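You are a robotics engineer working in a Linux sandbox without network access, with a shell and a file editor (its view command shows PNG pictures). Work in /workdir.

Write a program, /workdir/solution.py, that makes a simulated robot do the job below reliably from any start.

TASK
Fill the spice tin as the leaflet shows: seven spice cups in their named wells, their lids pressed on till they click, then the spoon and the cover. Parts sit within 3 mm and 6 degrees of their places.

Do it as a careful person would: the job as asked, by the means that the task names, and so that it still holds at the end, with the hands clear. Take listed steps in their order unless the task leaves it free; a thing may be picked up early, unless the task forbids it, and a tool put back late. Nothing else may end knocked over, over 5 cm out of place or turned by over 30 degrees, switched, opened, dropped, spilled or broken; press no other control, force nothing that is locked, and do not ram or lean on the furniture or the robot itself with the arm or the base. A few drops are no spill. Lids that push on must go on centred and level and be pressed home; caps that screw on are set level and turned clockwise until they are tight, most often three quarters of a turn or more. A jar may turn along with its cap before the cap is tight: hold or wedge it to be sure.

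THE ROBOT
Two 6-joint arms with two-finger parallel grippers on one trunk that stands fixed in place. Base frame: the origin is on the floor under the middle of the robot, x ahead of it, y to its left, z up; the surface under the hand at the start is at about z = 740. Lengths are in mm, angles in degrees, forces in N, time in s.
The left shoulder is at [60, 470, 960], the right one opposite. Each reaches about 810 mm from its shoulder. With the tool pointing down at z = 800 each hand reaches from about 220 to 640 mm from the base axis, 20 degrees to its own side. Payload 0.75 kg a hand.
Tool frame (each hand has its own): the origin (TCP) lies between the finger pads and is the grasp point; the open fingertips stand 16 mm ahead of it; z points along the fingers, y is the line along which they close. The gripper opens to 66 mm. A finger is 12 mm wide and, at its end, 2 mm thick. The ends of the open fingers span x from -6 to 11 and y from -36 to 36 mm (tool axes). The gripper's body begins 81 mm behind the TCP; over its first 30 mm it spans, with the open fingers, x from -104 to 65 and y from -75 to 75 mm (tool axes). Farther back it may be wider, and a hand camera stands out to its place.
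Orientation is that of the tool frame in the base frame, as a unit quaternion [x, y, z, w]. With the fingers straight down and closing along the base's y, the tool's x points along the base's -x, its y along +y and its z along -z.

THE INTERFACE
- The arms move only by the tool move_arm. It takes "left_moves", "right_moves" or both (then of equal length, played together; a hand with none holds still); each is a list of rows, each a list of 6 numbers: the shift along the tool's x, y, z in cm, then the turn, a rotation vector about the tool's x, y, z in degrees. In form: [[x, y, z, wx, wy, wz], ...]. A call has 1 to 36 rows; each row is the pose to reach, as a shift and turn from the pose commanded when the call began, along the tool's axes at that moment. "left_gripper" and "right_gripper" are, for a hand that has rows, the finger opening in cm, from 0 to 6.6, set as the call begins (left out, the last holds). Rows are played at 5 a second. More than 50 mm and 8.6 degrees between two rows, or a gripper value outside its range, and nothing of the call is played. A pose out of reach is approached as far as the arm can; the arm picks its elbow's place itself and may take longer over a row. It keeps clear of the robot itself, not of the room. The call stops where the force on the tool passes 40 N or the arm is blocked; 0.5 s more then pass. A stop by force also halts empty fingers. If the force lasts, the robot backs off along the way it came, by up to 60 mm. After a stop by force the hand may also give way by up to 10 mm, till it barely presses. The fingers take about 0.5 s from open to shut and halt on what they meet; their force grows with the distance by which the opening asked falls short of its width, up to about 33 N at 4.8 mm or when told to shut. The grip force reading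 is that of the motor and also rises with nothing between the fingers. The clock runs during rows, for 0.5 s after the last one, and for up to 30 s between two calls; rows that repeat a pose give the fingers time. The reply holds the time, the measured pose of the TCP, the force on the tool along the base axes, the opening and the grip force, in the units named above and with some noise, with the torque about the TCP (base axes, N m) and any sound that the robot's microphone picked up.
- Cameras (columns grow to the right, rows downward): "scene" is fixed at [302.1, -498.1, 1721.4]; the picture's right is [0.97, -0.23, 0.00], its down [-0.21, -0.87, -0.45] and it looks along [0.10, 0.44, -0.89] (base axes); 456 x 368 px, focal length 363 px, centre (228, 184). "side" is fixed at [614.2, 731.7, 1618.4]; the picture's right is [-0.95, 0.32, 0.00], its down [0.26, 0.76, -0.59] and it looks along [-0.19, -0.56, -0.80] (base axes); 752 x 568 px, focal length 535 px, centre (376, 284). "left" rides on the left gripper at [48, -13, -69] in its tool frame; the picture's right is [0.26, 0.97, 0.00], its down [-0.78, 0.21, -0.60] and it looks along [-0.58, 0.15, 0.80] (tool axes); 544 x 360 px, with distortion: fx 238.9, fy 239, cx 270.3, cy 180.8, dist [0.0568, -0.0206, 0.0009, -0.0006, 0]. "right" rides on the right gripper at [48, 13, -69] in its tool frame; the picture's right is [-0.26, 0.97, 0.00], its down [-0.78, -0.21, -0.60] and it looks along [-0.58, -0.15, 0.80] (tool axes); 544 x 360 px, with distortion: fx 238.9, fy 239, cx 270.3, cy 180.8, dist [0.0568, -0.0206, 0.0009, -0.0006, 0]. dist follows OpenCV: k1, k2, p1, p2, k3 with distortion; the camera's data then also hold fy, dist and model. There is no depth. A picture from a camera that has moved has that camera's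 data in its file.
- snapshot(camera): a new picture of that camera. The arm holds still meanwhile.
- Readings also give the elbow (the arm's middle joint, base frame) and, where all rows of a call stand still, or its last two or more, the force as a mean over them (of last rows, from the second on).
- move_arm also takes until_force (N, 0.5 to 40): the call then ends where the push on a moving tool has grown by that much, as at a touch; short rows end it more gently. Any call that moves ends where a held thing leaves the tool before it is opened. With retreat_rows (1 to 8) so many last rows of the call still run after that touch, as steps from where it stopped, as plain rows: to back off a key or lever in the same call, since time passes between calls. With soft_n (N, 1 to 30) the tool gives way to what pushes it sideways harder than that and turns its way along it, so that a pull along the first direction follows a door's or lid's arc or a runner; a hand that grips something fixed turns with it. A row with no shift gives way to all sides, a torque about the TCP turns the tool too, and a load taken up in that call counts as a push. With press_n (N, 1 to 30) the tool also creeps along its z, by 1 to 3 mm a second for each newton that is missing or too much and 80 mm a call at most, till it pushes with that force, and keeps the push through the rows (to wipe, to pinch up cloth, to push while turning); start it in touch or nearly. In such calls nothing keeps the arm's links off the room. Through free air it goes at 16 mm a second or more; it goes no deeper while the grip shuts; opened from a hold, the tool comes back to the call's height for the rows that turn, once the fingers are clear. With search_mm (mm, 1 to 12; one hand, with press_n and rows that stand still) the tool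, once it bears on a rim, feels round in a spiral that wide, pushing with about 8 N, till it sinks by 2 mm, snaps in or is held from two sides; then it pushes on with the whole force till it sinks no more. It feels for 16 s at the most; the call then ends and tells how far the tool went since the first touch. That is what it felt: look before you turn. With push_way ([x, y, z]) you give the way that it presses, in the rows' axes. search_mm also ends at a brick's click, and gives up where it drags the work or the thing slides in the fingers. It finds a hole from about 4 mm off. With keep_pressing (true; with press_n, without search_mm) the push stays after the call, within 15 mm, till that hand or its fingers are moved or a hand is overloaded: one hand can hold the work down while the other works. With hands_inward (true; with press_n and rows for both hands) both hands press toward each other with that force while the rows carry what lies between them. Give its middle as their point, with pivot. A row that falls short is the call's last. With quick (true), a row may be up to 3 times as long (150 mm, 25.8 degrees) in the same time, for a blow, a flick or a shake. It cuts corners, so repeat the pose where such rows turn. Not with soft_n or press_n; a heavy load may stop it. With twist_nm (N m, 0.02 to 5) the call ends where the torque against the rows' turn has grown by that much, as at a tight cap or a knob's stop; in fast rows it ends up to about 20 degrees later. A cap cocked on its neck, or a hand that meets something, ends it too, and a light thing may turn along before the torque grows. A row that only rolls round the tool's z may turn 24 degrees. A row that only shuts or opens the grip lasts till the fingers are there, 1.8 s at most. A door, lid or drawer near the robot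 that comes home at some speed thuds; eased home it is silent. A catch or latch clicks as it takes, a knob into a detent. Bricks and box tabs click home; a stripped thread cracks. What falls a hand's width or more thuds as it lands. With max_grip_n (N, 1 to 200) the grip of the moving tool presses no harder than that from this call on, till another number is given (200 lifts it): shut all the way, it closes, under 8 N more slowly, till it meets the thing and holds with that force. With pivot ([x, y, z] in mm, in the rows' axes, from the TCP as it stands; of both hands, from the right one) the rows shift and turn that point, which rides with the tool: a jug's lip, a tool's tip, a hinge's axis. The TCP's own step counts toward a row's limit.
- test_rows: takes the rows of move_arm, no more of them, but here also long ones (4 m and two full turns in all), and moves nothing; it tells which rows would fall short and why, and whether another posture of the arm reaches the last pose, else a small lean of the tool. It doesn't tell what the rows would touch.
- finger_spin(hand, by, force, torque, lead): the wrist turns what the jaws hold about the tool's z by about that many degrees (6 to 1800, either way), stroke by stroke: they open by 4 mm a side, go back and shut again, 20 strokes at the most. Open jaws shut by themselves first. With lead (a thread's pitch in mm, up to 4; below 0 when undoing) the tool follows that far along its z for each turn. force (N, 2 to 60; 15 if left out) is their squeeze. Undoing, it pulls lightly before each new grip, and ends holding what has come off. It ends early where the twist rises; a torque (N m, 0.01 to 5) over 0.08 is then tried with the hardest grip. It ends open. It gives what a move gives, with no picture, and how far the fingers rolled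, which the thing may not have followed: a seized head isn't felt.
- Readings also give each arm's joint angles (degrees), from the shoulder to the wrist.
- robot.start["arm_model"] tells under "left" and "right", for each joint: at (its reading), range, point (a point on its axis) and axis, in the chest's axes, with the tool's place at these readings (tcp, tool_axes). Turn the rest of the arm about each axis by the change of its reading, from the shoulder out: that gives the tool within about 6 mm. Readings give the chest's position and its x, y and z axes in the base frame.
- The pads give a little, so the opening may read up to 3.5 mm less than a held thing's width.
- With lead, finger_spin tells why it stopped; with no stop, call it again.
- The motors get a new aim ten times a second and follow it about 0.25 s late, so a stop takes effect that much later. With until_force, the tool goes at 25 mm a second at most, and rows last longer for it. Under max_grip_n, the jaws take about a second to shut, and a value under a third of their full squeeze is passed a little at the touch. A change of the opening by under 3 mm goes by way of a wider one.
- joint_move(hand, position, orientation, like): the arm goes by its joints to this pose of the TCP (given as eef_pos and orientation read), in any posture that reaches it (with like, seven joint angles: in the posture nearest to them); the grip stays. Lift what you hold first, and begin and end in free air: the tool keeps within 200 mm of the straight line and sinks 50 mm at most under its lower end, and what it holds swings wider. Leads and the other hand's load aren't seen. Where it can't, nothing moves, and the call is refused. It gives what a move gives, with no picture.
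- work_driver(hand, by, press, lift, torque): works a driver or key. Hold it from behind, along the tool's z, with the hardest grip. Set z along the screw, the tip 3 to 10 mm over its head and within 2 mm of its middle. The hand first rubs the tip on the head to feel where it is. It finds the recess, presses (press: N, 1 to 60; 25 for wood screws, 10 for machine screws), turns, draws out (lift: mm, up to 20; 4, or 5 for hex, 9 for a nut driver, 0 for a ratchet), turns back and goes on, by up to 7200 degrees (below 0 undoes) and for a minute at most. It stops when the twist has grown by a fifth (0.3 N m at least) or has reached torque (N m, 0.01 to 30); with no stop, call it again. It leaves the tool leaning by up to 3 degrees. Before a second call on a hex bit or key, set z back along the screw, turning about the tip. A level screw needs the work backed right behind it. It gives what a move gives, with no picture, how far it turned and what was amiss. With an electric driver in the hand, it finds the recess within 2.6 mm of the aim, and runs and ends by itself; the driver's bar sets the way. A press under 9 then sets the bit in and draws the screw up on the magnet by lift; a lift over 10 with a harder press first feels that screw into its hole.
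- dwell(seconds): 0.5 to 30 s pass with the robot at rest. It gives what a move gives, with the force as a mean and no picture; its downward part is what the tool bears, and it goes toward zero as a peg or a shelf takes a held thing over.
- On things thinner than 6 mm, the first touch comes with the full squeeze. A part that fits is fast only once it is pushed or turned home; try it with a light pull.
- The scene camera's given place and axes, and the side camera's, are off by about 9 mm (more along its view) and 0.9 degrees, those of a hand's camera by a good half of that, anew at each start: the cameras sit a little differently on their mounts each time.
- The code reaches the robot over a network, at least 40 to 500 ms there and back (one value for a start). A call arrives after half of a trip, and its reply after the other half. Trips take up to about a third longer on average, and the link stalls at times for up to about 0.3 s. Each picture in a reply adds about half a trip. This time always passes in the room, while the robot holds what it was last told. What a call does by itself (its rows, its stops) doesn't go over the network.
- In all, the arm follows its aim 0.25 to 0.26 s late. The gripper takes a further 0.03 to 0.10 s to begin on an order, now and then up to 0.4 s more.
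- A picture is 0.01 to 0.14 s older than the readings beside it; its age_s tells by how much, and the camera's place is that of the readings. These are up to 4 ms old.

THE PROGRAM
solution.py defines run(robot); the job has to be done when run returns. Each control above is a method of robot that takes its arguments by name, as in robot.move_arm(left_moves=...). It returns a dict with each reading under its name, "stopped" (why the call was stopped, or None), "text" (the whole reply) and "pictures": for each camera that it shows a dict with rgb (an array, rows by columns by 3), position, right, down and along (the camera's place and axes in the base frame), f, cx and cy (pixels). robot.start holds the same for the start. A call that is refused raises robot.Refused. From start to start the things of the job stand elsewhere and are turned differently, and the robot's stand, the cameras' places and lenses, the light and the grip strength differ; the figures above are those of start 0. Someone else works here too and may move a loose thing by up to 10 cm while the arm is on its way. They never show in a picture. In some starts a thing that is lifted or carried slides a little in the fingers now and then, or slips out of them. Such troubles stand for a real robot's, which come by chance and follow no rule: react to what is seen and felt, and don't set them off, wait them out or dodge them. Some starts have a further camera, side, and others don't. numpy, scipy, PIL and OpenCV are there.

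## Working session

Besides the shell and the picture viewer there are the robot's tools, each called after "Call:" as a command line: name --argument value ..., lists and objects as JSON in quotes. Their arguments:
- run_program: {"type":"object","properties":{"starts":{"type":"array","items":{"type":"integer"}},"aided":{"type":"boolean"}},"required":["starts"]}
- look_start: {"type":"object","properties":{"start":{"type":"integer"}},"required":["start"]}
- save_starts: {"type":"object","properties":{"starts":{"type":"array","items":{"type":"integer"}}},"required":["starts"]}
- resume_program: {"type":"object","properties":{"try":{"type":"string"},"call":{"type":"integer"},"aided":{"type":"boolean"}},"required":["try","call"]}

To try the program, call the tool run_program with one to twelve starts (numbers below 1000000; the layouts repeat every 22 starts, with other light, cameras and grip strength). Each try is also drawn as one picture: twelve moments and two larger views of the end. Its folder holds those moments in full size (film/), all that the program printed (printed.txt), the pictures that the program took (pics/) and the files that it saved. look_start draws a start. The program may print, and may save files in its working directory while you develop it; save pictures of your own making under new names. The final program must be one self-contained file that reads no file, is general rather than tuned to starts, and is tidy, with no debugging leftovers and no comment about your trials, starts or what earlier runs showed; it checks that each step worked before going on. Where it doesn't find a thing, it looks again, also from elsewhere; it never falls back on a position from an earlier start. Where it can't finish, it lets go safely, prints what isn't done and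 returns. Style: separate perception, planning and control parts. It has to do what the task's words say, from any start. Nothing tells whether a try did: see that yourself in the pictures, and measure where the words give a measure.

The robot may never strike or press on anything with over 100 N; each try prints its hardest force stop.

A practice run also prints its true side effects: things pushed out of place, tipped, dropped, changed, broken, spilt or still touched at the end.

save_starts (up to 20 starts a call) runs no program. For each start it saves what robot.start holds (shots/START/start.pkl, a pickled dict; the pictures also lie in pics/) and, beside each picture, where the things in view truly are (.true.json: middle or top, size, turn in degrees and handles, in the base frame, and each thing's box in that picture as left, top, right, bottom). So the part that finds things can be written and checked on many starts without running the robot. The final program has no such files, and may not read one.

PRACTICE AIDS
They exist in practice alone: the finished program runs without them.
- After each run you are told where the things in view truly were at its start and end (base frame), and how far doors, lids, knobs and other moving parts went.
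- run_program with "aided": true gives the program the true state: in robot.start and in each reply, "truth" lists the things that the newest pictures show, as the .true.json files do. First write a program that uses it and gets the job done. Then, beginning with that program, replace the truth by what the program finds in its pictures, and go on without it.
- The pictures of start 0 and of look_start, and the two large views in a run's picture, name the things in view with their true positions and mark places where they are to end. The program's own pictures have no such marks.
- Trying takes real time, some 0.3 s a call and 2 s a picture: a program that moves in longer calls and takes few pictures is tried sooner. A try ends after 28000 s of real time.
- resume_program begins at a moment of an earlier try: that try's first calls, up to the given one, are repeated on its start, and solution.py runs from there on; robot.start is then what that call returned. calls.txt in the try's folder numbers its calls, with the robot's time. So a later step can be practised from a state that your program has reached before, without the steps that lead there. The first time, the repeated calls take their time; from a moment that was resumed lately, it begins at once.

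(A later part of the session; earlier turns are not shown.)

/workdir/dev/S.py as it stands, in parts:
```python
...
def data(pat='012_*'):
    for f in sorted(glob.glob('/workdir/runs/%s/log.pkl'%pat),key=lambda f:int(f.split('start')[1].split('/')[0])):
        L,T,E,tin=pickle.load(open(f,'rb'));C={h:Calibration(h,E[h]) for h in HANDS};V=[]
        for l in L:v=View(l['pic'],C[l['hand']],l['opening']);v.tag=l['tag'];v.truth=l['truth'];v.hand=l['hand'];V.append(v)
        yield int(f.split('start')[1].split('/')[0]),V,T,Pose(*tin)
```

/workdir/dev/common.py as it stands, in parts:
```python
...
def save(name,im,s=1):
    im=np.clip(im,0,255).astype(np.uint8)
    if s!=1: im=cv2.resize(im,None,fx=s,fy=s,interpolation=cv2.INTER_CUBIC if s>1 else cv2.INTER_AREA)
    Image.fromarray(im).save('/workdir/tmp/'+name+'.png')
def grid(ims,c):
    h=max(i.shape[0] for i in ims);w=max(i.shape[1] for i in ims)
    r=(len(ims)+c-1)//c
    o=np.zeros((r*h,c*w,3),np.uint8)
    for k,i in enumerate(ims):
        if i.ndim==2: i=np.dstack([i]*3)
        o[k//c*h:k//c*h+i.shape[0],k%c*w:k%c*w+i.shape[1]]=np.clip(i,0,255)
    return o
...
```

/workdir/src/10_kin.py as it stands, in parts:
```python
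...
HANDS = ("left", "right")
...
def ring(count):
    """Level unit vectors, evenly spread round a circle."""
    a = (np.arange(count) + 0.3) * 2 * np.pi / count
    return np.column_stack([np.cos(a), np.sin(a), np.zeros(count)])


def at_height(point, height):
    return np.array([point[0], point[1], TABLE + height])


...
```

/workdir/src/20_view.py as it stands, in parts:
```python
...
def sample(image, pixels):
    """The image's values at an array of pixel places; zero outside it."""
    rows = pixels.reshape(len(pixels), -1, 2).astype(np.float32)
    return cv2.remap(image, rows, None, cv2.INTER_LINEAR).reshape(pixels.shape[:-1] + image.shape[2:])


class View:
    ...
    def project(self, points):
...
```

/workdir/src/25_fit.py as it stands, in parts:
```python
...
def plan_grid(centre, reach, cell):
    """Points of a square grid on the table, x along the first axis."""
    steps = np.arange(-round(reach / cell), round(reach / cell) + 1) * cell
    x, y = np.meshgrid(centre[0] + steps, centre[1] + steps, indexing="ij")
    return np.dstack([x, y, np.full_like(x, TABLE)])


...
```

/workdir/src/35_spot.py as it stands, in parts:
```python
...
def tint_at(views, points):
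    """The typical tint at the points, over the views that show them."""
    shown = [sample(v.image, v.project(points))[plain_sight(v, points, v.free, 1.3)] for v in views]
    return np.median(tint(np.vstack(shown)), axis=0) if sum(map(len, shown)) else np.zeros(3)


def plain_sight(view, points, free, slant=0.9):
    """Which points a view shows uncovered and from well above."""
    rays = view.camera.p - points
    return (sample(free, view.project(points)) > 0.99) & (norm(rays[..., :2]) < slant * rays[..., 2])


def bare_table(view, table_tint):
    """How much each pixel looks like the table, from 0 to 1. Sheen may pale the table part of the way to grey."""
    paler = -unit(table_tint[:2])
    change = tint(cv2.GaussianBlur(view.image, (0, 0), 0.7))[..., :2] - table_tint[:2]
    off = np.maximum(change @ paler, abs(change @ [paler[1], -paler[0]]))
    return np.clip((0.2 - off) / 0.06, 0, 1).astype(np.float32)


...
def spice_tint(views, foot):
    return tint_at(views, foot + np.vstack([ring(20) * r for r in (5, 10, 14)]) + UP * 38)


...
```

```bash
cd /workdir && cat src/50_paths.py src/55_plan.py
```

```text
# ======================================================================================================================
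# Planning: paths, and places to look from
# ======================================================================================================================

CRUISE = 112.0      # an empty hand clears everything on the table at this height


def swung(hand, point, swing, lean):
    """The tool at a point, its lean swung inward from the arm's own bearing."""
    return Pose(point, tool_axes(bearing(point - shoulder(hand)) - SIDE[hand] * swing, lean))


def rest_pose(hand):
    return swung(hand, np.array([330, SIDE[hand] * 500, 1040.0]), 60 * DEG, 10 * DEG)


def reachable(hand, pose):
    return in_range(inverse(hand, pose))


def aloft(pose):
    return pose.shifted(UP * max(0, TABLE + CRUISE - pose(hand_points(66))[:, 2].min()))


def straight_path(hand, start, goal, step=25):
    turn = start.step_to(goal)[3:]
    return [inverse(hand, Pose(start.p + (goal.p - start.p) * s, start.R @ rot(turn * s)))
            for s in eased(max(norm(goal.p - start.p) / step, norm(turn) / (5 * DEG)))]


def travel_path(hand, start, goal):
    """Takes an empty hand up, across by its joints, and down."""
    up, over = aloft(start), aloft(goal)
    a, b = inverse(hand, up), inverse(hand, over)
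    shares = eased(max(norm(over.p - up.p) / 38, abs(b - a).max() / (7 * DEG)))
    return (straight_path(hand, start, up) + [inverse(hand, aloft(forward(hand, a + (b - a) * s))) for s in shares]
            + straight_path(hand, over, goal))


def lookouts(view, centre, sideways, heights):
    """The views that this camera would have from safe poses on the robot's side of a point."""
    hand, views = view.calibration.hand, []
    for dx, dy, height, swing, lean in itertools.product(range(-280, 30, 50), sideways, heights,
                                                         (15, 45, 80, 120), (0, 15, 30, 45, 58)):
        pose = swung(hand, at_height(centre + [dx, SIDE[hand] * dy, 0], height), swing * DEG, lean * DEG)
        body = pose(HAND_BODY)
        if body[:, 0].min() > 170 and body[:, 2].min() > TABLE + CRUISE + 15 and reachable(hand, pose):
            views.append(view.foreseen_from(pose))
    return views


def shortest_round(start, views):
    """The views' tool poses, each the nearest to the one before."""
    poses, left = [start], [view.tool for view in views]
    while left:
        poses.append(left.pop(np.argmin([norm(poses[-1].step_to(p) * np.repeat([1, 300], 3)) for p in left])))
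    return poses[1:]


def survey_poses(view, centre, points, earlier, count, height):
    """Poses that between them show the most of those points that the earlier views have shown least."""
    free = cv2.erode(view.free, np.ones((41, 41)))
    views = lookouts(view, centre, range(-60, 560, 75), [height])
    shown = np.array([plain_sight(v, points, free) for v in views])
    worth, chosen = 0.2 ** sum((plain_sight(v, points, free) for v in earlier), np.zeros(len(points))), []
    for _ in range(count):
        best = np.argmax(shown @ worth)
        worth = np.where(shown[best], 0.2 * worth, worth)
        chosen.append(views[best])
    return shortest_round(view.tool, chosen)


def calibration_poses(view, centre, count):
    """Poses that show the tin, and between them tell the most about the arm's errors."""
    hand, marks, options = view.calibration.hand, at_height(centre, 15) + np.vstack([ring(12) * 100, ring(6) * 55]), []
    for v in lookouts(view, centre, range(-100, 260, 50), (150, 210, 280)):
        ray = v.camera.p - at_height(centre, 15)
        if sample(v.free, v.project(marks)).mean() > 0.8 and norm(ray[:2]) < 0.9 * ray[2]:
            seen = v.camera.inverse() @ Pose(centre)
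            J = slopes(lambda x: Pose(centre).step_to(Calibration(hand, x).camera(v.q) @ seen), view.calibration.errors)
            J = J * CALIBRATION_DOUBT / (POSTURE_NOISE[:, None] * max(1, norm(ray) / 220) ** 2)
            options.append((v, J.T @ J))
    known, chosen = np.eye(12), []
    for _ in range(min(count, len(options))):
        v, gain = options.pop(np.argmin([np.trace(np.linalg.inv(known + gain)) for _, gain in options]))
        known += gain
        chosen.append(v)
    return shortest_round(view.tool, chosen)


# ======================================================================================================================
# Planning: which hand takes a part, how it holds it, and the way it carries it
# ======================================================================================================================

PLATFORM_FRONT, PLATFORM_TOP = 180.0, 838.0       # the robot's own base plate
LEANS = np.array([6, 14, 22, 28, 33, 38, 43, 50, 57]) * DEG
SWINGS = np.r_[12:90:6, 90:181:15, -12:-90:-6, -90:-170:-15] * DEG
HOVER = 85.0                                      # how far over a grip the hand looks and arrives

# Where a part is to go: its foot there (in the tin's frame, if `in_tin`), and how deep it sinks in on the way.
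Place = namedtuple("Place", "foot entry in_tin")

# One hand's carrying of a part: the lean of the fingers, and the bearing of that lean at either end.
Leg = namedtuple("Leg", "cost hand lean pick_head put_head place")
NO_LEG = Leg(np.inf, *[None] * 5)


def grip_pose(shape, foot, head, lean):
    axes = tool_axes(head, lean)
    middle = foot + UP * (shape.grip.tip + shape.grip.depth * np.cos(lean) + 6 * np.sin(lean))
    return Pose(middle - axes @ [3, 0, 16 - shape.grip.depth], axes)


def swing_of(hand, point, head):
    return wrap(SIDE[hand] * (bearing(point - shoulder(hand)) - head))


def cheapest(legs):
    return min(legs, key=lambda leg: leg.cost, default=NO_LEG)


class Planner:
    """Plans for the world as it stands at one moment."""

    def __init__(self, world):
        self.world, self.solids, self.known = world, world.solids(), {}

    def foot_of(self, place):
        return self.world.tin(place.foot) if place.in_tin else place.foot

    def clearance(self, points, but=None):
        """Each point's distance from the surroundings, leaving out what stands right at `but`."""
        solids = self.solids if but is None else self.solids[norm(self.solids[:, :2] - but[:2]) > 5]
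        x, y, z = points.T
        beside = norm(points[:, None, :2] - solids[:, :2]) - solids[:, 2]
        front, low, high = self.world.leaflet
        return np.min([np.maximum(beside, z[:, None] - solids[:, 3]).min(1), z - TABLE,
                       np.maximum(x - PLATFORM_FRONT, z - PLATFORM_TOP) - 5,
                       np.max([front + 0.45 * (z - TABLE) - x, low - y, y - high], axis=0)], axis=0)

    def stance_cost(self, hand, shape, foot, head, lean, opening):
        """How awkward a grip is: the nearer to joint limits and to other things, the more. Infinite if it can't be."""
        key = hand, shape.grip, tuple(foot), head, lean, opening
            self.known[key] = np.inf
            pose = grip_pose(shape, foot, head, lean)
            if reachable(hand, pose):
                q = np.array([inverse(hand, pose), inverse(hand, aloft(pose.shifted(UP * HOVER)))])
                slack = np.minimum(q - JOINT_LOW, JOINT_HIGH - q).min(0)
                gaps = self.clearance(pose(hand_points(opening)), but=foot)
                gap = min(gaps.min(), gaps[-len(HAND_BODY):].min() - 6)
                if slack.min() > 0 and gap > 1:
                    self.known[key] = 20 / (gap + 1) + 3 * np.sum(np.exp(-slack / (8 * DEG)))

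    def head_choices(self, hand, thing, start, end):
        """The heads to pick and to put with, and an extra cost for each pair of them."""
        if thing.bowl is None:
            picks, puts = (bearing(foot - shoulder(hand)) - SIDE[hand] * SWINGS for foot in (start, end))
            return picks, puts, 0
        # Shut on its flat sides the spoon turns to suit the fingers; its edges have to be met squarely.
        quarters, slants = np.array([(k, s) for k in range(4) for s in (range(-30, 31, 10) if k % 2 == 0 else [0])]).T
        extra = np.where((quarters[:, None] - np.arange(4)) % 2, np.inf, (4 * (quarters % 2) + abs(slants) / 15)[:, None])
        return (thing.bowl + (90 * quarters + slants) * DEG, bearing(self.world.tin.R[:, 0]) + np.arange(4) * 90 * DEG,
                extra)

    def direct(self, thing, place, start=None, hands=HANDS):
        """The best single leg for a thing."""
        start, end, grip, legs = thing.foot if start is None else start, self.foot_of(place), thing.shape.grip, []
        for hand in hands:
            if norm((np.array([start, end]) - shoulder(hand))[:, :2]).max() > 780:
                continue
            picks, puts, extra = self.head_choices(hand, thing, start, end)
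            a, b = swing_of(hand, start, picks)[:, None], swing_of(hand, end, puts)
            extra = extra + np.where(a * b > 0, 0.4 * (abs(a) + abs(b)) + 3 * (a < 0), np.inf)
            for lean in LEANS:
                cost = extra + ((lean - 24 * DEG) / (14 * DEG)) ** 2 + np.add.outer(
                    [self.stance_cost(hand, thing.shape, start, head, lean, grip.wide) for head in picks],
                    [self.stance_cost(hand, thing.shape, end, head, lean, grip.loose) for head in puts])
                i, j = np.unravel_index(cost.argmin(), cost.shape)
                legs.append(Leg(cost[i, j], hand, lean, picks[i], puts[j], place))
        return cheapest(legs)

    def free_spots(self, thing):
        """Places on the table with room for a thing."""
        world, radius = self.world, thing.shape.radius
        return [foot for foot in plan_grid(world.tin.p, 560, 20.0).reshape(-1, 3)
                if foot[0] < world.leaflet[0] - radius - 30 and world.from_edge(foot) > radius + 18
                and world.room_at(foot, but=thing) > radius + 22]

    def relay(self, thing, place):
        """The first of two legs: to a spot on the table from which the thing can be taken on."""
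        spots, legs = self.free_spots(thing), []
        first = min(HANDS, key=lambda hand: norm(thing.foot - shoulder(hand)))
        for second in HANDS:
            def awkwardness(foot):
                stretch = sum((norm((foot - shoulder(hand))[:2]) - 480) ** 2 for hand in (first, second))
                return stretch / 200 + 0.2 * norm(foot - thing.foot) - min(self.world.room_at(foot, thing), 80)

            for foot in sorted(spots, key=awkwardness)[:12:3]:
                onward = self.direct(thing, place, foot, [second])
                if onward.cost < np.inf:
                    leg = self.direct(thing, Place(foot, 0, False), hands=[first])
                    legs.append(leg._replace(cost=leg.cost + onward.cost))
        return cheapest(legs)

    def route(self, thing, place):
        """The leg to do next for a thing: straight to its place, or else to a spot on the way."""
        leg = self.direct(thing, place)
        return leg if leg.cost < 25 or thing.shape in (SPOON, COVER) else cheapest([leg, self.relay(thing, place)])

    def towing(self, thing, place):
        """A leg that slides the tin by one of its cups, just far enough for the thing to be put in, and that cup."""
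        world = self.world
        for length in range(20, 130, 15):
            options = []
            for shift in ring(18) * length:
                moved = copy.copy(world)
                moved.tin = world.tin.shifted(shift - 8 * unit(shift))
                ways = world.tin.p + np.outer([0.5, 1], shift)
                if (all(norm((ways - t.foot)[:, :2]).min() > TIN_RADIUS + t.shape.radius + 8 for t in world.things)
                        and world.from_edge(ways[1]) > TIN_RADIUS and ways[1, 0] < world.leaflet[0] - TIN_RADIUS - 20):
                    options.append((Planner(moved).route(thing, place).cost, shift))
            for cost, shift in sorted(options, key=lambda option: option[0]):
                cups = [Thing(name, CUP, world.tin(WELLS[name] + UP * WELL_FLOOR)) for name in world.filled]
                for cup in cups if cost < np.inf else []:
                    leg = self.sliding(cup, shift)
                    if leg.cost < np.inf:
                        return leg, cup
        return NO_LEG, None

    def sliding(self, cup, shift):
        """The best leg that shifts a cup without turning it."""
        legs = []
        for hand, swing, lean in itertools.product(HANDS, SWINGS[SWINGS > 0], LEANS):
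            head = bearing(cup.foot - shoulder(hand)) - SIDE[hand] * swing
            cost = lean + sum(self.stance_cost(hand, CUP, cup.foot, head, lean, CUP.grip.loose) if k == 0 else
                              0 if reachable(hand, grip_pose(CUP, cup.foot + shift, head, lean)) else np.inf for k in (0, 1))
            legs.append(Leg(cost, hand, lean, head, head, Place(cup.foot + shift, 0, False)))
        return cheapest(legs)

    def onward(self, leg, thing, place):
        """The leg under way, led to a place anew with the grip that it has."""
        end = self.foot_of(place)
        side = swing_of(leg.hand, thing.foot, leg.pick_head)
        heads = self.head_choices(leg.hand, thing, end, end)[1]
        heads = heads[(swing_of(leg.hand, end, heads) * side > 0)
                      & ((thing.bowl is None) | (abs(wrap(heads - leg.put_head, np.pi)) < 45 * DEG))]
        return cheapest(leg._replace(place=place, put_head=head, cost=0.4 * abs(swing_of(leg.hand, end, head))
                                     + self.stance_cost(leg.hand, thing.shape, end, head, leg.lean, thing.shape.grip.loose))
                        for head in heads)

    def next_lid(self, hand):
        """The lid to fetch next and its well, so that few lids have to change hands, and `hand` goes on if it can."""
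        lids, names = self.world.all_of(LID), [name for name in self.world.filled if name not in self.world.lidded]
        legs = [[self.direct(lid, lid_place(name)) for name in names] for lid in lids]
        costs = np.minimum([[leg.cost for leg in row] for row in legs], 30)
        i, j = min(zip(*linear_sum_assignment(costs)),
                   key=lambda pair: costs[pair] + 10 * (legs[pair[0]][pair[1]].hand != hand))
        return lids[i], names[j]

    def carry_path(self, hand, start, goal, opening, load):
        """Carries a load (its corners in the tool frame) upright, and no higher than need be, to over a pose."""
        wrists = [pose([0, 0, -HAND_LENGTH]) - shoulder(hand) for pose in (start, goal)]
        a, b = (np.array([bearing(w), norm(w[:2]), wrap(bearing(pose.R[:, 0]) - bearing(w))])
                for w, pose in zip(wrists, (start, goal)))
        points = np.vstack([hand_points(opening)[::2], load])
        lowest, best = start(load)[:, 2].min() - TABLE, (-np.inf, None)
        for height, pull in sorted(itertools.product(range(58, 140, 10), (0, 50, 100, 160, -50)),
                                   key=lambda choice: choice[0] + 0.25 * abs(choice[1])):
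            poses = []
            for s in eased(max((norm(goal.p - start.p) + 2 * abs(pull)) / 28, abs(b - a)[::2].sum() / (6 * DEG))):
                around, out, swing = a + (b - a) * s
                axes = rot_z(around + swing - a[0] - a[2]) @ start.R
                wrist = heading(around) * (out - 4 * s * (1 - s) * pull) + UP * (wrists[0][2] + height - lowest)
                poses.append(Pose(shoulder(hand) + wrist + axes[:, 2] * HAND_LENGTH, axes))
            gap = min(self.clearance(pose(points)).min() - 20 * (not reachable(hand, pose)) for pose in poses)
            best = max(best, (gap, poses), key=lambda option: option[0])
            if gap > 10:
                break
        return straight_path(hand, start, Pose(np.r_[start.p[:2], best[1][0].p[2]], start.R), 15) + [
            inverse(hand, pose) for pose in best[1]]


def cup_place(name):
    return Place(WELLS[name] + UP * WELL_FLOOR, 14, True)


def lid_place(name):
    return Place(WELLS[name] + UP * LID_SEAT, 5, True)


SPOON_PLACE, COVER_PLACE = Place(SOCKET + UP * 12, 22, True), Place(UP * 14, 15, True)
```

```bash
cd /workdir && cat src/60_arm.py; cat dev/x.py; cat dev/S.py dev/ed.py dev/last.sh
```

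```text
# ======================================================================================================================
# Control: one soft arm
# ======================================================================================================================

class Setback(Exception):
    """A step did not work; it may be tried again."""


class Arm:
    """Moves one arm so that it arrives in spite of its joints' sag and friction. All poses are calibrated ones."""

    SMALLEST_TURN = np.array([0.03, 0.05, 0.1, 0.12, 0.12, 0.3]) * DEG

    def __init__(self, robot, hand):
        self.robot, self.hand, self.calibration = robot, hand, Calibration(hand)
        self.aim = None                   # the joint angles of the pose last commanded
        self.in_step = False              # whether the robot is known to hold that very aim
        self.way = np.ones(6)             # the way each joint last turned
        self.bias = np.zeros((2, 6))      # what the lag model has missed of late, for either way
        self.load = 0.0                   # the weight in the fingers, N
        self.sounds = []
        self.take(robot.start)

    def take(self, reply):
        """Keeps a reply's readings; the finely read TCP sharpens the coarsely read joint angles."""
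        q = np.radians(np.delete(reply[self.hand + "_joint angles"], 2))
        J, miss = jacobian(self.hand, q), reply[self.hand + "_eef_pos"] - forward(self.hand, q).p
        self.reading = q + np.linalg.solve(J.T @ J + np.eye(6) * (5 / DEG) ** 2, J.T @ miss)
        self.opening = reply[self.hand + "_gripper_width"]
        self.force = np.array(reply[self.hand + "_contact_force"])
        if reply.get("heard"):
            self.sounds.append(str(reply["heard"]))

    @property
    def q(self):
        return self.reading + self.calibration.offset

    @property
    def pose(self):
        return forward(self.hand, self.q)

    def look(self):
        return View(self.robot.snapshot(camera=self.hand)["pictures"][self.hand], self.calibration, self.opening)

    def get_in_step(self):
        """Rows count from the commanded pose, which only a move to an absolute pose makes known. Needs free air."""
        if not self.in_step:
            pose = forward(self.hand, self.reading).shifted(5 * UP)
            aim = inverse(self.hand, pose)
            self.take(self.robot.joint_move(hand=self.hand, position=pose.p.tolist(),
                                            orientation=Rotation.from_matrix(pose.R).as_quat().tolist(),
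                                            like=np.insert(aim / DEG, 2, 0).tolist()))
            self.aim, self.in_step = aim, True

    def play(self, aims, opening=None, **options):
        """Commands a list of joint aims, cut into rows and calls of lawful length."""
        steps = []
        for a, b in zip([self.aim] + list(aims), aims):
            step = forward(self.hand, a).step_to(forward(self.hand, b))
            count = int(max(norm(step[:3]) / 44, norm(step[3:]) / (7.5 * DEG))) + 1
            steps += list(np.linspace(a, b, count + 1)[1:])
        if opening is not None:
            options[self.hand + "_gripper"] = opening / 10
        for part in np.array_split(steps, (len(steps) + 35) // 36):
            origin = forward(self.hand, self.aim)
            rows = [origin.step_to(forward(self.hand, q)) / np.repeat([10, DEG], 3) for q in part]
            reply = self.robot.move_arm(**{self.hand + "_moves": np.array(rows).tolist()}, **options)
            self.take(reply)
            self.aim = part[-1]
            if reply["stopped"]:
                self.aim, self.in_step = self.reading, False
                raise Setback("the move stopped: %s" % reply["stopped"])

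    def bend(self, q, force, point=(0, 0, 0)):
        """How far the joints give to a force on the tool."""
        return jacobian(self.hand, q, point).T @ force / STIFFNESS

    def lag(self, q):
        """How far each joint sags, and how far it trails its aim through friction."""
        lever = (2 * UPPER_ARM * np.sin(q[1] + UPPER_ARM_BEND) + 1.2 * FOREARM * np.sin(q[1] + q[2])
                 + 77 * np.sin(q[1] + q[2] + q[4])) / 1000
        sag = np.array([0, 0.25 + 1.15 * lever, 0.55, 0, 0.1, 0]) * DEG + self.bend(q, -self.load * UP)
        return sag, np.array([0.22, 0.22 + 0.65 * lever, 0.45, 0.16, 0.15, 0.3]) * DEG

    def follow(self, path, learn=True, **options):
        """Goes along a list of joint angles. `learn` is for moves that end in free air."""
        goal, aim, aims, moved = self.reading, self.aim, [], np.zeros(6, bool)
        for q in np.array(path) - self.calibration.offset:
            turns = (abs(q - goal) > self.SMALLEST_TURN) | (moved & ((q - goal) * self.way > 0))
            self.way, goal, moved = np.where(turns, np.sign(q - goal), self.way), np.where(turns, q, goal), moved | turns
            sag, trail = self.lag(q)
            aim = np.where(turns, q - sag + trail * self.way - np.where(self.way > 0, *self.bias), aim)
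            aims.append(aim)
        self.play(aims, **options)
        if learn:
            miss = np.clip(np.where(moved, self.reading - goal, 0), -DEG, DEG)
            self.bias += miss * np.where([self.way > 0, self.way < 0], 0.4, 0.15)

    def line(self, goal, step=20, **options):
        self.follow(straight_path(self.hand, self.pose, goal, step), **options)

    def travel(self, goal, **options):
        self.follow(travel_path(self.hand, self.pose, goal), **options)

    def set_fingers(self, opening, squeeze=200):
        self.play([self.aim] * 2, opening=opening, max_grip_n=squeeze)
import pickle,time
LOG=[]
np.set_printoptions(precision=2,suppress=True,linewidth=200)
def run(robot):
    A={h:Arm(robot,h) for h in HANDS};T=[];tins={}
    def note(r):
        for t in r.get('truth',[]):
            if not any(o['name']==t['name'] and norm(np.subtract(o['centre'],t['centre']))<30 for o in T):T.append(t)
    note(robot.start)
    def snap(a,tag):
        r=robot.snapshot(camera=a.hand);note(r);LOG.append(dict(hand=a.hand,tag=tag,pic=r['pictures'][a.hand],opening=a.opening,truth=r.get('truth')));return View(r['pictures'][a.hand],a.calibration,a.opening)
    try:
        for a in A.values():a.get_in_step()
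        A['left'].travel(rest_pose('left'))
        for h in HANDS[::-1]:
            a=A[h];s=SIDE[h];V=[];S=[];D=spread(30,20,5,10)
            for x in (450,380,520):
                a.travel(swung(h,np.array([x,60+s*110,1010.]),15*DEG,35*DEG));v=snap(a,'seek');V.append(v);f=find_tin(v,[520,60],250,D)
                if f:break
            S=[(v,f)];c=f.pose.p
            for P in calibration_poses(v,c,7):
                a.travel(P);v=snap(a,'calib');V.append(v);f=find_tin(v,c,150,D)
                if f:S.append((v,f))
            tin,k=calibrate(a.calibration,S);tins[h]=tin;print(h,k,len(S),a.calibration.errors/np.repeat([DEG,1,DEG],[6,3,3]))
            for v in V:v.refresh()
            pts=np.array([at_height(tin.p+[x,s*y,0],20) for x in range(-220,260,40) for y in range(0,600,40)]);pts=pts[norm((pts-shoulder(h))[:,:2])<750]
            for P in survey_poses(v,tin.p,pts,V,5,260):a.travel(P);v=snap(a,'survey')
            near=lambda n:sorted([t for t in T if t['name'].endswith(n) and 300<norm((t['centre']-shoulder(h))[:2])<660],key=lambda t:-s*t['centre'][1])
            for t in near('lid')[:2]+(near('spoon')+near('cover') if h=='right' else near('cup')[1:5:3]):
                p=at_height(t['centre'],130 if t['name']!='tin cover' else 170);r=norm((p-shoulder(h))[:2]);P=swung(h,p,(15 if r>500 else 60)*DEG,28*DEG)
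                if reachable(h,P):
                    a.travel(P);snap(a,t['name'])
                    if t['name'] in('cup lid','spice spoon'):a.line(Pose(at_height(p,t['size'][2]+40),P.R));snap(a,'close')
            a.travel(rest_pose(h))
        tin=match_waists({h:A[h].calibration for h in HANDS},tins);print(tin.p,bearing(tin.R[:,0])/DEG,[A[h].calibration.errors[0]/DEG for h in HANDS])
    finally:pickle.dump((LOG,T,{h:A[h].calibration.errors for h in HANDS},(tin.p,tin.R)),open('log.pkl','wb'))
import glob,pickle,time,sys
from common import save,grid,truth,start
for _f in sorted(glob.glob('/workdir/src/*.py')):exec(compile(open(_f).read(),_f,'exec'))
np.set_printoptions(precision=2,suppress=True,linewidth=200)
def draw(v,edges,s=2,box=None,free=None):
    im=v.image*(.6+.4*(v.free if free is None else free)[...,None]);im=cv2.resize(im,None,fx=s,fy=s,interpolation=2).clip(0,255).astype(np.uint8)
    if len(edges):
        for u in v.project(edges[:,0] if edges.ndim==3 else edges):
            x,y=np.round((u+.5)*s-.5).astype(int)
            if 0<=x<im.shape[1] and 0<=y<im.shape[0]:im[y,x]=(255,0,255) ; im[y:y+1+(s>2),x:x+1+(s>2)]=(255,0,255)
    if box is not None:
        c,h=box;u=v.project(c);im=cv2.getRectSubPix(im,(int(2*h*s),int(2*h*s)),(float(round(u[0]*s))+.5,float(round(u[1]*s))+.5))
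    return im
def data(pat='012_*'):
    for f in sorted(glob.glob('/workdir/runs/%s/log.pkl'%pat),key=lambda f:int(f.split('start')[1].split('/')[0])):
        L,T,E,tin=pickle.load(open(f,'rb'));C={h:Calibration(h,E[h]) for h in HANDS};V=[]
        for l in L:v=View(l['pic'],C[l['hand']],l['opening']);v.tag=l['tag'];v.truth=l['truth'];v.hand=l['hand'];V.append(v)
        yield int(f.split('start')[1].split('/')[0]),V,T,Pose(*tin)
def ed(f,*pairs):
    import glob
    p=glob.glob('/workdir/src/'+f+'*')[0];s=open(p).read()
    for a,b in zip(pairs[::2],pairs[1::2]):
        if isinstance(a,tuple):
            i=s.index(a[0]);j=s.index(a[1],i+len(a[0])) if a[1] else len(s);s=s[:i]+b+s[j:]
        else:
            assert s.count(a)==1,(s.count(a),a);s=s.replace(a,b)
    open(p,'w').write(s)
ls -d /workdir/runs/*/ | tail -1
```

View /workdir/start0/pics/000_side.png

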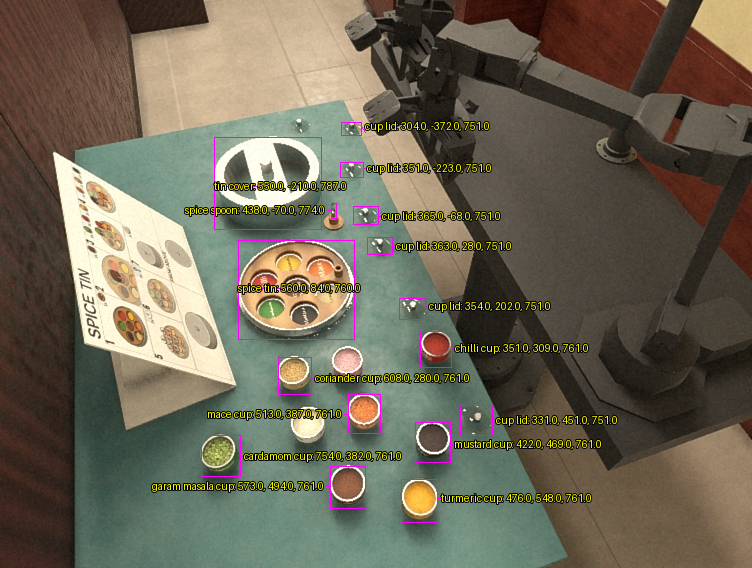

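```bash
cd /workdir && cat dev/common.py dev/t11.py dev/t12.py; ls runs; cat runs/009*/printed.txt | head -60; cat runs/009*/calls.txt | head -70
```

```text
import pickle,json,glob,os,numpy as np,cv2
from PIL import Image
def start(n): return pickle.load(open(f'/workdir/shots/{n}/start.pkl','rb'))
def truth(n):
    out=[]
    for f in glob.glob(f'/workdir/shots/{n}/pics/*.true.json'):
        for t in json.load(open(f))['things']:
            if not any(t['name']==o['name'] and t.get('centre')==o.get('centre') for o in out): out.append(t)
    return out
def save(name,im,s=1):
    im=np.clip(im,0,255).astype(np.uint8)
    if s!=1: im=cv2.resize(im,None,fx=s,fy=s,interpolation=cv2.INTER_CUBIC if s>1 else cv2.INTER_AREA)
    Image.fromarray(im).save('/workdir/tmp/'+name+'.png')
def grid(ims,c):
    h=max(i.shape[0] for i in ims);w=max(i.shape[1] for i in ims)
    r=(len(ims)+c-1)//c
    o=np.zeros((r*h,c*w,3),np.uint8)
    for k,i in enumerate(ims):
        if i.ndim==2: i=np.dstack([i]*3)
        o[k//c*h:k//c*h+i.shape[0],k%c*w:k%c*w+i.shape[1]]=np.clip(i,0,255)
    return o
def proj(p,P):
    P=np.asarray(P,float)-p['position']
    x=P@p['right'];y=P@p['down'];z=P@p['along']
    x=x/z;y=y/z
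    if 'dist' in p:
        k1,k2,p1,p2,k3=p['dist'];r=x*x+y*y;g=1+k1*r+k2*r*r+k3*r**3
        x,y=x*g+2*p1*x*y+p2*(r+2*x*x),y*g+p1*(r+2*y*y)+2*p2*x*y
    return np.stack([p['f']*x+p['cx'],p.get('fy',p['f'])*y+p['cy']],-1)
def top(p,c,half,z,res=1.):
    a=np.arange(-half,half,res)
    Y,X=np.meshgrid(c[1]-a,c[0]-a)
    uv=proj(p,np.dstack([X,Y,np.full_like(X,z)])).astype(np.float32)
    return cv2.remap(p['rgb'],uv[...,0],uv[...,1],cv2.INTER_CUBIC)
from S import *
W={}
for n,V,T,tin in data():
    w=World();w.tin=tin;w.table_tints={h:tint_at([v for v in V if v.hand==h and v.tag=='calib'],tin.p+ring(60)*145) for h in HANDS}
    t0=time.time();w.take_stock([v for v in V if v.tag in ('seek','survey','calib')])
    bad=[t['name'] for t in T if t['name'].endswith('cup') and (not w.named(t['name'][:-4]) or norm((w.named(t['name'][:-4]).foot-t['centre'])[:2])>16)]
    print(n,len(w.things),w.missing(),bad,np.array(w.leaflet)-tin.p[[0,1,1]],w.table[:,0].min(0),w.table[:,0].max(0),round(time.time()-t0))
    W[n]=dict(tin=(tin.p,tin.R),table=w.table,leaflet=w.leaflet,things=[(t.name,t.foot) for t in w.things],bowl=[t['yaw'] for t in T if 'spoon' in t['name']][0]*DEG)
pickle.dump(W,open('../tmp/worlds.pkl','wb'))
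from S import *
W=pickle.load(open('../tmp/worlds.pkl','rb'))
for n,d in list(W.items())[int(sys.argv[1])::2]:
    w=World();w.tin=Pose(*d['tin']);w.table=d['table'];w.leaflet=d['leaflet'];w.things=[Thing(k,{'lid':LID,'cover':COVER,'spoon':SPOON}.get(k,CUP),f) for k,f in d['things']];w.named('spoon').bowl=d['bowl']
    o=[];t0=time.time();hand='left'
    def bring(t,pl):
        global hand
        for _ in range(4):
            P=Planner(w);l=P.route(t,pl)
            if l.cost==np.inf:
                l,c=P.towing(t,pl)
                if not c:o.append('FAIL');return
                w.tin=w.tin.shifted(l.place.foot-c.foot);o.append('TOW%s%s%s'%(l.hand[0],c.name[:3],(l.place.foot-c.foot)[:2].round()));continue
            e=P.foot_of(l.place);w.things.remove(t);hand=l.hand;a=grip_pose(t.shape,t.foot,l.pick_head,l.lean);b=grip_pose(t.shape,e,l.put_head,l.lean);P=Planner(w);ld=a.inverse()(t.foot+cylinder(*t.shape.solids[0]));q=P.carry_path(hand,a,b,50,ld)
            o.append('%s%d(%d,%d,%d,h%d)%s%s'%(l.hand[0].upper(),l.cost,round(l.lean/DEG),swing_of(hand,t.foot,l.pick_head)/DEG,swing_of(hand,e,l.put_head)/DEG,forward(hand,q[-1])(ld)[:,2].min()-739.5,'' if l.place.in_tin else '>','' if all(map(in_range,q)) else '!!'))
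            if l.place.in_tin:return
            t.foot=e;w.things.append(t)
    for k in WELLS:bring(w.named(k),cup_place(k));w.filled.append(k)
    o.append('|')
    while w.all_of(LID):t,k=Planner(w).next_lid(hand);bring(t,lid_place(k));w.lidded.append(k)
    o.append('|');s=w.named('spoon');bring(s,SPOON_PLACE);w.things.append(Thing('stand',STAND,s.foot));w.has_spoon=True;bring(w.named('cover'),COVER_PLACE);print(n,round(time.time()-t0),' '.join(o))
003_start0
004_start3
004_start7
005_start7
006_start0
006_start5
006_start7
007_start7
008_start7
009_start7
010_start7
011_start9
012_start0
012_start10
012_start11
012_start15
012_start2
012_start31
012_start5
012_start8
dwell [ 0.38  1.22  0.27 -0.07 -0.15  0.41]
dwell [ 0.38  1.22  0.28 -0.07 -0.14  0.41]
dwell [ 0.37  1.21  0.29 -0.07 -0.13  0.41]
dwell [ 0.35  1.23  0.36 -0.08 -0.16  0.41]
zero [ 0.3   1.22  0.36 -0.06 -0.16  0.41]
zero [ 0.3   1.17  0.4  -0.06 -0.15  0.41]
zero [ 0.29  1.17  0.4  -0.06 -0.15  0.41]
zero [ 0.29  1.17  0.4  -0.06 -0.15  0.41]
zero [ 0.28  1.16  0.4  -0.07 -0.14  0.41]
zero5 [ 0.28  1.13  0.46 -0.07 -0.16  0.41]
zero5 [ 0.29  1.1   0.48 -0.07 -0.13  0.41]
zero5 [ 0.28  1.05  0.51 -0.07 -0.13  0.41]
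zero5 [ 0.27  1.05  0.51 -0.07 -0.13  0.41]
zero5 [ 0.27  1.04  0.51 -0.07 -0.13  0.41]
    cup lid [324.0, 226.0, 751.0] tilt 0 [740.0, 763.0] tcp [323.8 225.6 784.8]
30 [323.7 225.3 770.7] [ 1.9 -0.6  2.4]
26 [323.8 225.  766.9] [-4.6  2.4  3. ]
22 [324.7 224.9 764. ] [-6.5  4.8 10. ]
18 [325.3 224.1 763.6] [-2.3  2.4 20.1]
    cup lid [324.0, 225.0, 751.0] tilt 0 [740.0, 763.0] tcp [323.8 226.1 765.7]
grip 0 12.8 24.4 [322.8 226.5 766.1]
    cup lid [326.0, 227.0, 752.0] tilt 0 [740.0, 763.0] tcp [322.8 226.5 766.1]
    cup lid [328.0, 224.0, 826.0] tilt 1 [814.0, 838.0] tcp [325.5 223.5 839.8]
    cup lid [421.0, 366.0, 804.0] tilt 0 [793.0, 816.0] tcp [417.5 367.6 818.6]
    cup lid [418.0, 368.0, 803.0] tilt 0 [791.0, 815.0] tcp [414.  368.9 817.1]
    cup lid [419.0, 366.0, 805.0] tilt 0 [793.0, 817.0] tcp [414.4 367.6 819. ]
[1.6 0.4 2. ]
    cup lid [418.0, 366.0, 796.0] tilt 0 [784.0, 807.0] tcp [413.6 367.4 809.9]
[-0.7 -1.   4.1]
    cup lid [418.0, 366.0, 792.0] tilt 0 [780.0, 803.0] tcp [413.7 367.5 805.9]
   >> ['heard: snap'] ['stopped', 'text', 'time', 'chest position', 'chest axes', 'heard', 'truth', 'pictures']
[ 0.9 -0.3 11.9]
    cup lid [419.0, 367.0, 789.0] tilt 0 [777.0, 800.0] tcp [414.7 368.3 802.5]
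push [0, 0, -4] [414.9 368.4 802.5] [-4.1  0.1 11.9] 12.8
    cup lid [419.0, 367.0, 789.0] tilt 0 [777.0, 800.0] tcp [414.9 368.4 802.5]
push [0, 0, -4] [414.9 368.5 802.4] [-0.4 -0.5 15. ] 12.8
    cup lid [419.0, 367.0, 789.0] tilt 0 [777.0, 800.0] tcp [414.9 368.5 802.4]
push [0, 0, -4] [414.8 368.3 802.4] [-0.3 -0.2 16.8] 12.8
    cup lid [419.0, 367.0, 789.0] tilt 0 [777.0, 800.0] tcp [414.8 368.3 802.4]
push [0, 0, -4] [414.6 368.2 802.1] [ 0.3 -0.9 17.2] 12.8
    cup lid [419.0, 367.0, 788.0] tilt 0 [777.0, 800.0] tcp [414.6 368.2 802.1]
push [0, 0, -4] [414.3 368.4 801.3] [-0.2 -0.2 21.3] 12.8
    cup lid [418.0, 367.0, 788.0] tilt 0 [777.0, 800.0] tcp [414.3 368.4 801.3]
push [0, 0, -4] [414.  368.5 800.4] [ 1.7 -1.8 21.1] 12.8
    cup lid [418.0, 367.0, 788.0] tilt 0 [777.0, 800.0] tcp [414.  368.5 800.4]
push [0, 0, -4] [413.7 368.7 800.3] [ 7.1 -2.  25.1] 12.8
    cup lid [418.0, 367.0, 788.0] tilt 0 [777.0, 800.0] tcp [413.7 368.7 800.3]
push [0, 0, -4] [413.6 368.8 800.2] [ 4.   0.1 29.6] 12.8
    cup lid [418.0, 367.0, 788.0] tilt 0 [777.0, 800.0] tcp [413.6 368.8 800.2]
grip 30 29.4 0.0 [413.7 367.9 805.5]
    cup lid [417.0, 367.0, 789.0] tilt 0 [777.0, 800.0] tcp [413.1 367.  857. ]
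1 2.0 s joint_move
2 5.5 s joint_move
3 6.6 s dwell
4 7.7 s dwell
5 8.8 s dwell
6 9.9 s dwell
7 10.8 s move_arm
8 11.6 s move_arm
9 12.4 s move_arm
10 13.2 s move_arm
11 14.1 s move_arm
12 15.7 s move_arm
13 17.3 s move_arm
14 19.0 s move_arm
15 20.6 s move_arm
16 22.2 s move_arm
17 23.6 s move_arm
18 24.6 s move_arm
19 25.5 s move_arm
20 25.6 s snapshot
21 26.5 s move_arm
22 27.3 s move_arm
23 28.1 s move_arm
24 28.9 s move_arm
25 29.7 s move_arm
26 29.9 s snapshot
27 31.5 s move_arm
28 31.6 s snapshot
29 32.9 s move_arm
30 33.0 s snapshot
31 35.1 s move_arm
32 35.9 s move_arm
33 36.0 s snapshot
34 36.9 s move_arm
35 37.8 s move_arm
36 37.9 s snapshot
37 38.8 s move_arm
38 38.9 s snapshot
39 39.8 s move_arm
40 39.9 s snapshot
41 40.8 s move_arm
42 40.9 s snapshot
43 41.8 s move_arm
44 41.9 s snapshot
45 43.0 s move_arm
46 43.1 s snapshot
47 44.2 s move_arm
48 44.3 s snapshot
49 45.4 s move_arm
50 45.5 s snapshot
51 46.6 s move_arm
52 46.7 s snapshot
53 47.8 s move_arm
54 47.9 s snapshot
55 49.0 s move_arm
56 49.1 s snapshot
57 50.2 s move_arm
58 50.3 s snapshot
59 51.4 s move_arm
60 51.5 s snapshot
61 52.6 s move_arm
62 53.8 s move_arm
63 55.0 s move_arm
64 55.1 s snapshot
```

```bash
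cd /workdir/dev && cat > t13.py <<'E'
from S import *
ims=[]
for n,V,T,tin in data():
    tt={h:tint_at([v for v in V if v.hand==h and v.tag=='calib'],tin.p+ring(60)*145) for h in HANDS}
    views=[v for v in V if v.tag in ('seek','survey','calib')]
    g = plan_grid(tin.p, 800, 8.0)
    seen = np.array([plain_sight(v, g, v.free, 1.3) for v in views])
    bare = np.array([sample(bare_table(v, tt[v.calibration.hand]), v.project(g)) for v in views])
    share = np.sum(bare * seen, 0) / np.maximum(seen.sum(0), 1)
    im=np.dstack([share*255,share*255,seen.any(0)*120+share*135])[::-1,::-1]
    ims.append(cv2.resize(im[40:150],None,fx=2,fy=2,interpolation=0))
    print(n,{h:tt[h] for h in tt})
    print('   ',[(t['name'][:4],spice_tint(views,at_height(t['centre'],0))) for t in sorted(T,key=lambda t:t['name']) if t['name'].endswith('cup')])
save('a',grid(ims,3))
E
python t13.py | sed 's/array(//g; s/, dtype=float32)//g'; ls ../runs/007*/ ../runs/009*/ ../runs/010*/
```

```text
0 {'left': [-0.23,  0.07,  1.76], 'right': [-0.23,  0.05,  1.72]}
    [('card', [-0.06,  0.63,  1.77]), ('chil', [0.89, 0.23, 1.68]), ('cori', [0.19, 0.46, 1.85]), ('gara', [0.42, 0.31, 1.67]), ('mace', [0.51, 0.57, 1.76]), ('must', [0.2 , 0.11, 1.56]), ('turm', [0.21, 0.98, 1.79])]
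2 {'left': [-0.26,  0.  ,  1.76], 'right': [-0.27,  0.01,  1.75]}
    [('card', [-0.09,  0.53,  1.76]), ('chil', [0.91, 0.17, 1.67]), ('cori', [0.19, 0.43, 1.83]), ('gara', [0.45, 0.34, 1.63]), ('mace', [0.55, 0.61, 1.74]), ('must', [0.18, 0.05, 1.55]), ('turm', [0.18, 0.85, 1.82])]
5 {'left': [-0.25, -0.  ,  1.75], 'right': [-0.29, -0.  ,  1.74]}
    [('card', [-0.1 ,  0.49,  1.76]), ('chil', [0.9 , 0.18, 1.65]), ('cori', [0.18, 0.44, 1.79]), ('gara', [0.41, 0.3 , 1.64]), ('mace', [0.47, 0.52, 1.74]), ('must', [0.15, 0.04, 1.54]), ('turm', [0.19, 0.83, 1.78])]
8 {'left': [-0.2 ,  0.02,  1.79], 'right': [-0.24, -0.01,  1.77]}
    [('card', [-0.05,  0.52,  1.76]), ('chil', [0.92, 0.19, 1.68]), ('cori', [0.21, 0.43, 1.81]), ('gara', [0.38, 0.24, 1.72]), ('mace', [0.53, 0.56, 1.73]), ('must', [0.18, 0.05, 1.55]), ('turm', [0.2 , 0.73, 1.82])]
10 {'left': [-0.18,  0.04,  1.75], 'right': [-0.23,  0.05,  1.77]}
    [('card', [-0.03,  0.64,  1.75]), ('chil', [0.92, 0.21, 1.69]), ('cori', [0.21, 0.44, 1.84]), ('gara', [0.49, 0.35, 1.62]), ('mace', [0.53, 0.58, 1.76]), ('must', [0.26, 0.1 , 1.5 ]), ('turm', [0.22, 0.82, 1.81])]
11 {'left': [-0.22,  0.03,  1.71], 'right': [-0.28, -0.01,  1.72]}
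    [('card', [-0.05,  0.52,  1.71]), ('chil', [0.92, 0.18, 1.63]), ('cori', [0.22, 0.44, 1.79]), ('gara', [0.45, 0.29, 1.58]), ('mace', [0.62, 0.66, 1.66]), ('must', [0.16, 0.05, 1.58]), ('turm', [0.34, 1.26, 1.71])]
15 {'left': [-0.27, -0.01,  1.73], 'right': [-0.26,  0.  ,  1.77]}
    [('card', [-0.1 ,  0.52,  1.76]), ('chil', [0.83, 0.14, 1.68]), ('cori', [0.18, 0.44, 1.79]), ('gara', [0.4 , 0.27, 1.65]), ('mace', [0.54, 0.66, 1.71]), ('must', [0.16, 0.04, 1.55]), ('turm', [0.21, 0.85, 1.79])]
31 {'left': [-0.28, -0.03,  1.73], 'right': [-0.34, -0.04,  1.75]}
    [('card', [-0.12,  0.51,  1.76]), ('chil', [0.83, 0.12, 1.68]), ('cori', [0.16, 0.34, 1.83]), ('gara', [0.39, 0.28, 1.63]), ('mace', [0.53, 0.58, 1.73]), ('must', [0.14, 0.01, 1.53]), ('turm', [0.2 , 0.99, 1.8 ])]
../runs/007_start7/:
calls.txt
film
film.png
log.pkl
pics
printed.txt
solution.py

../runs/009_start7/:
calls.txt
film
film.png
log.pkl
pics
printed.txt
solution.py

../runs/010_start7/:
calls.txt
film
film.png
log.pkl
pics
printed.txt
solution.py
```

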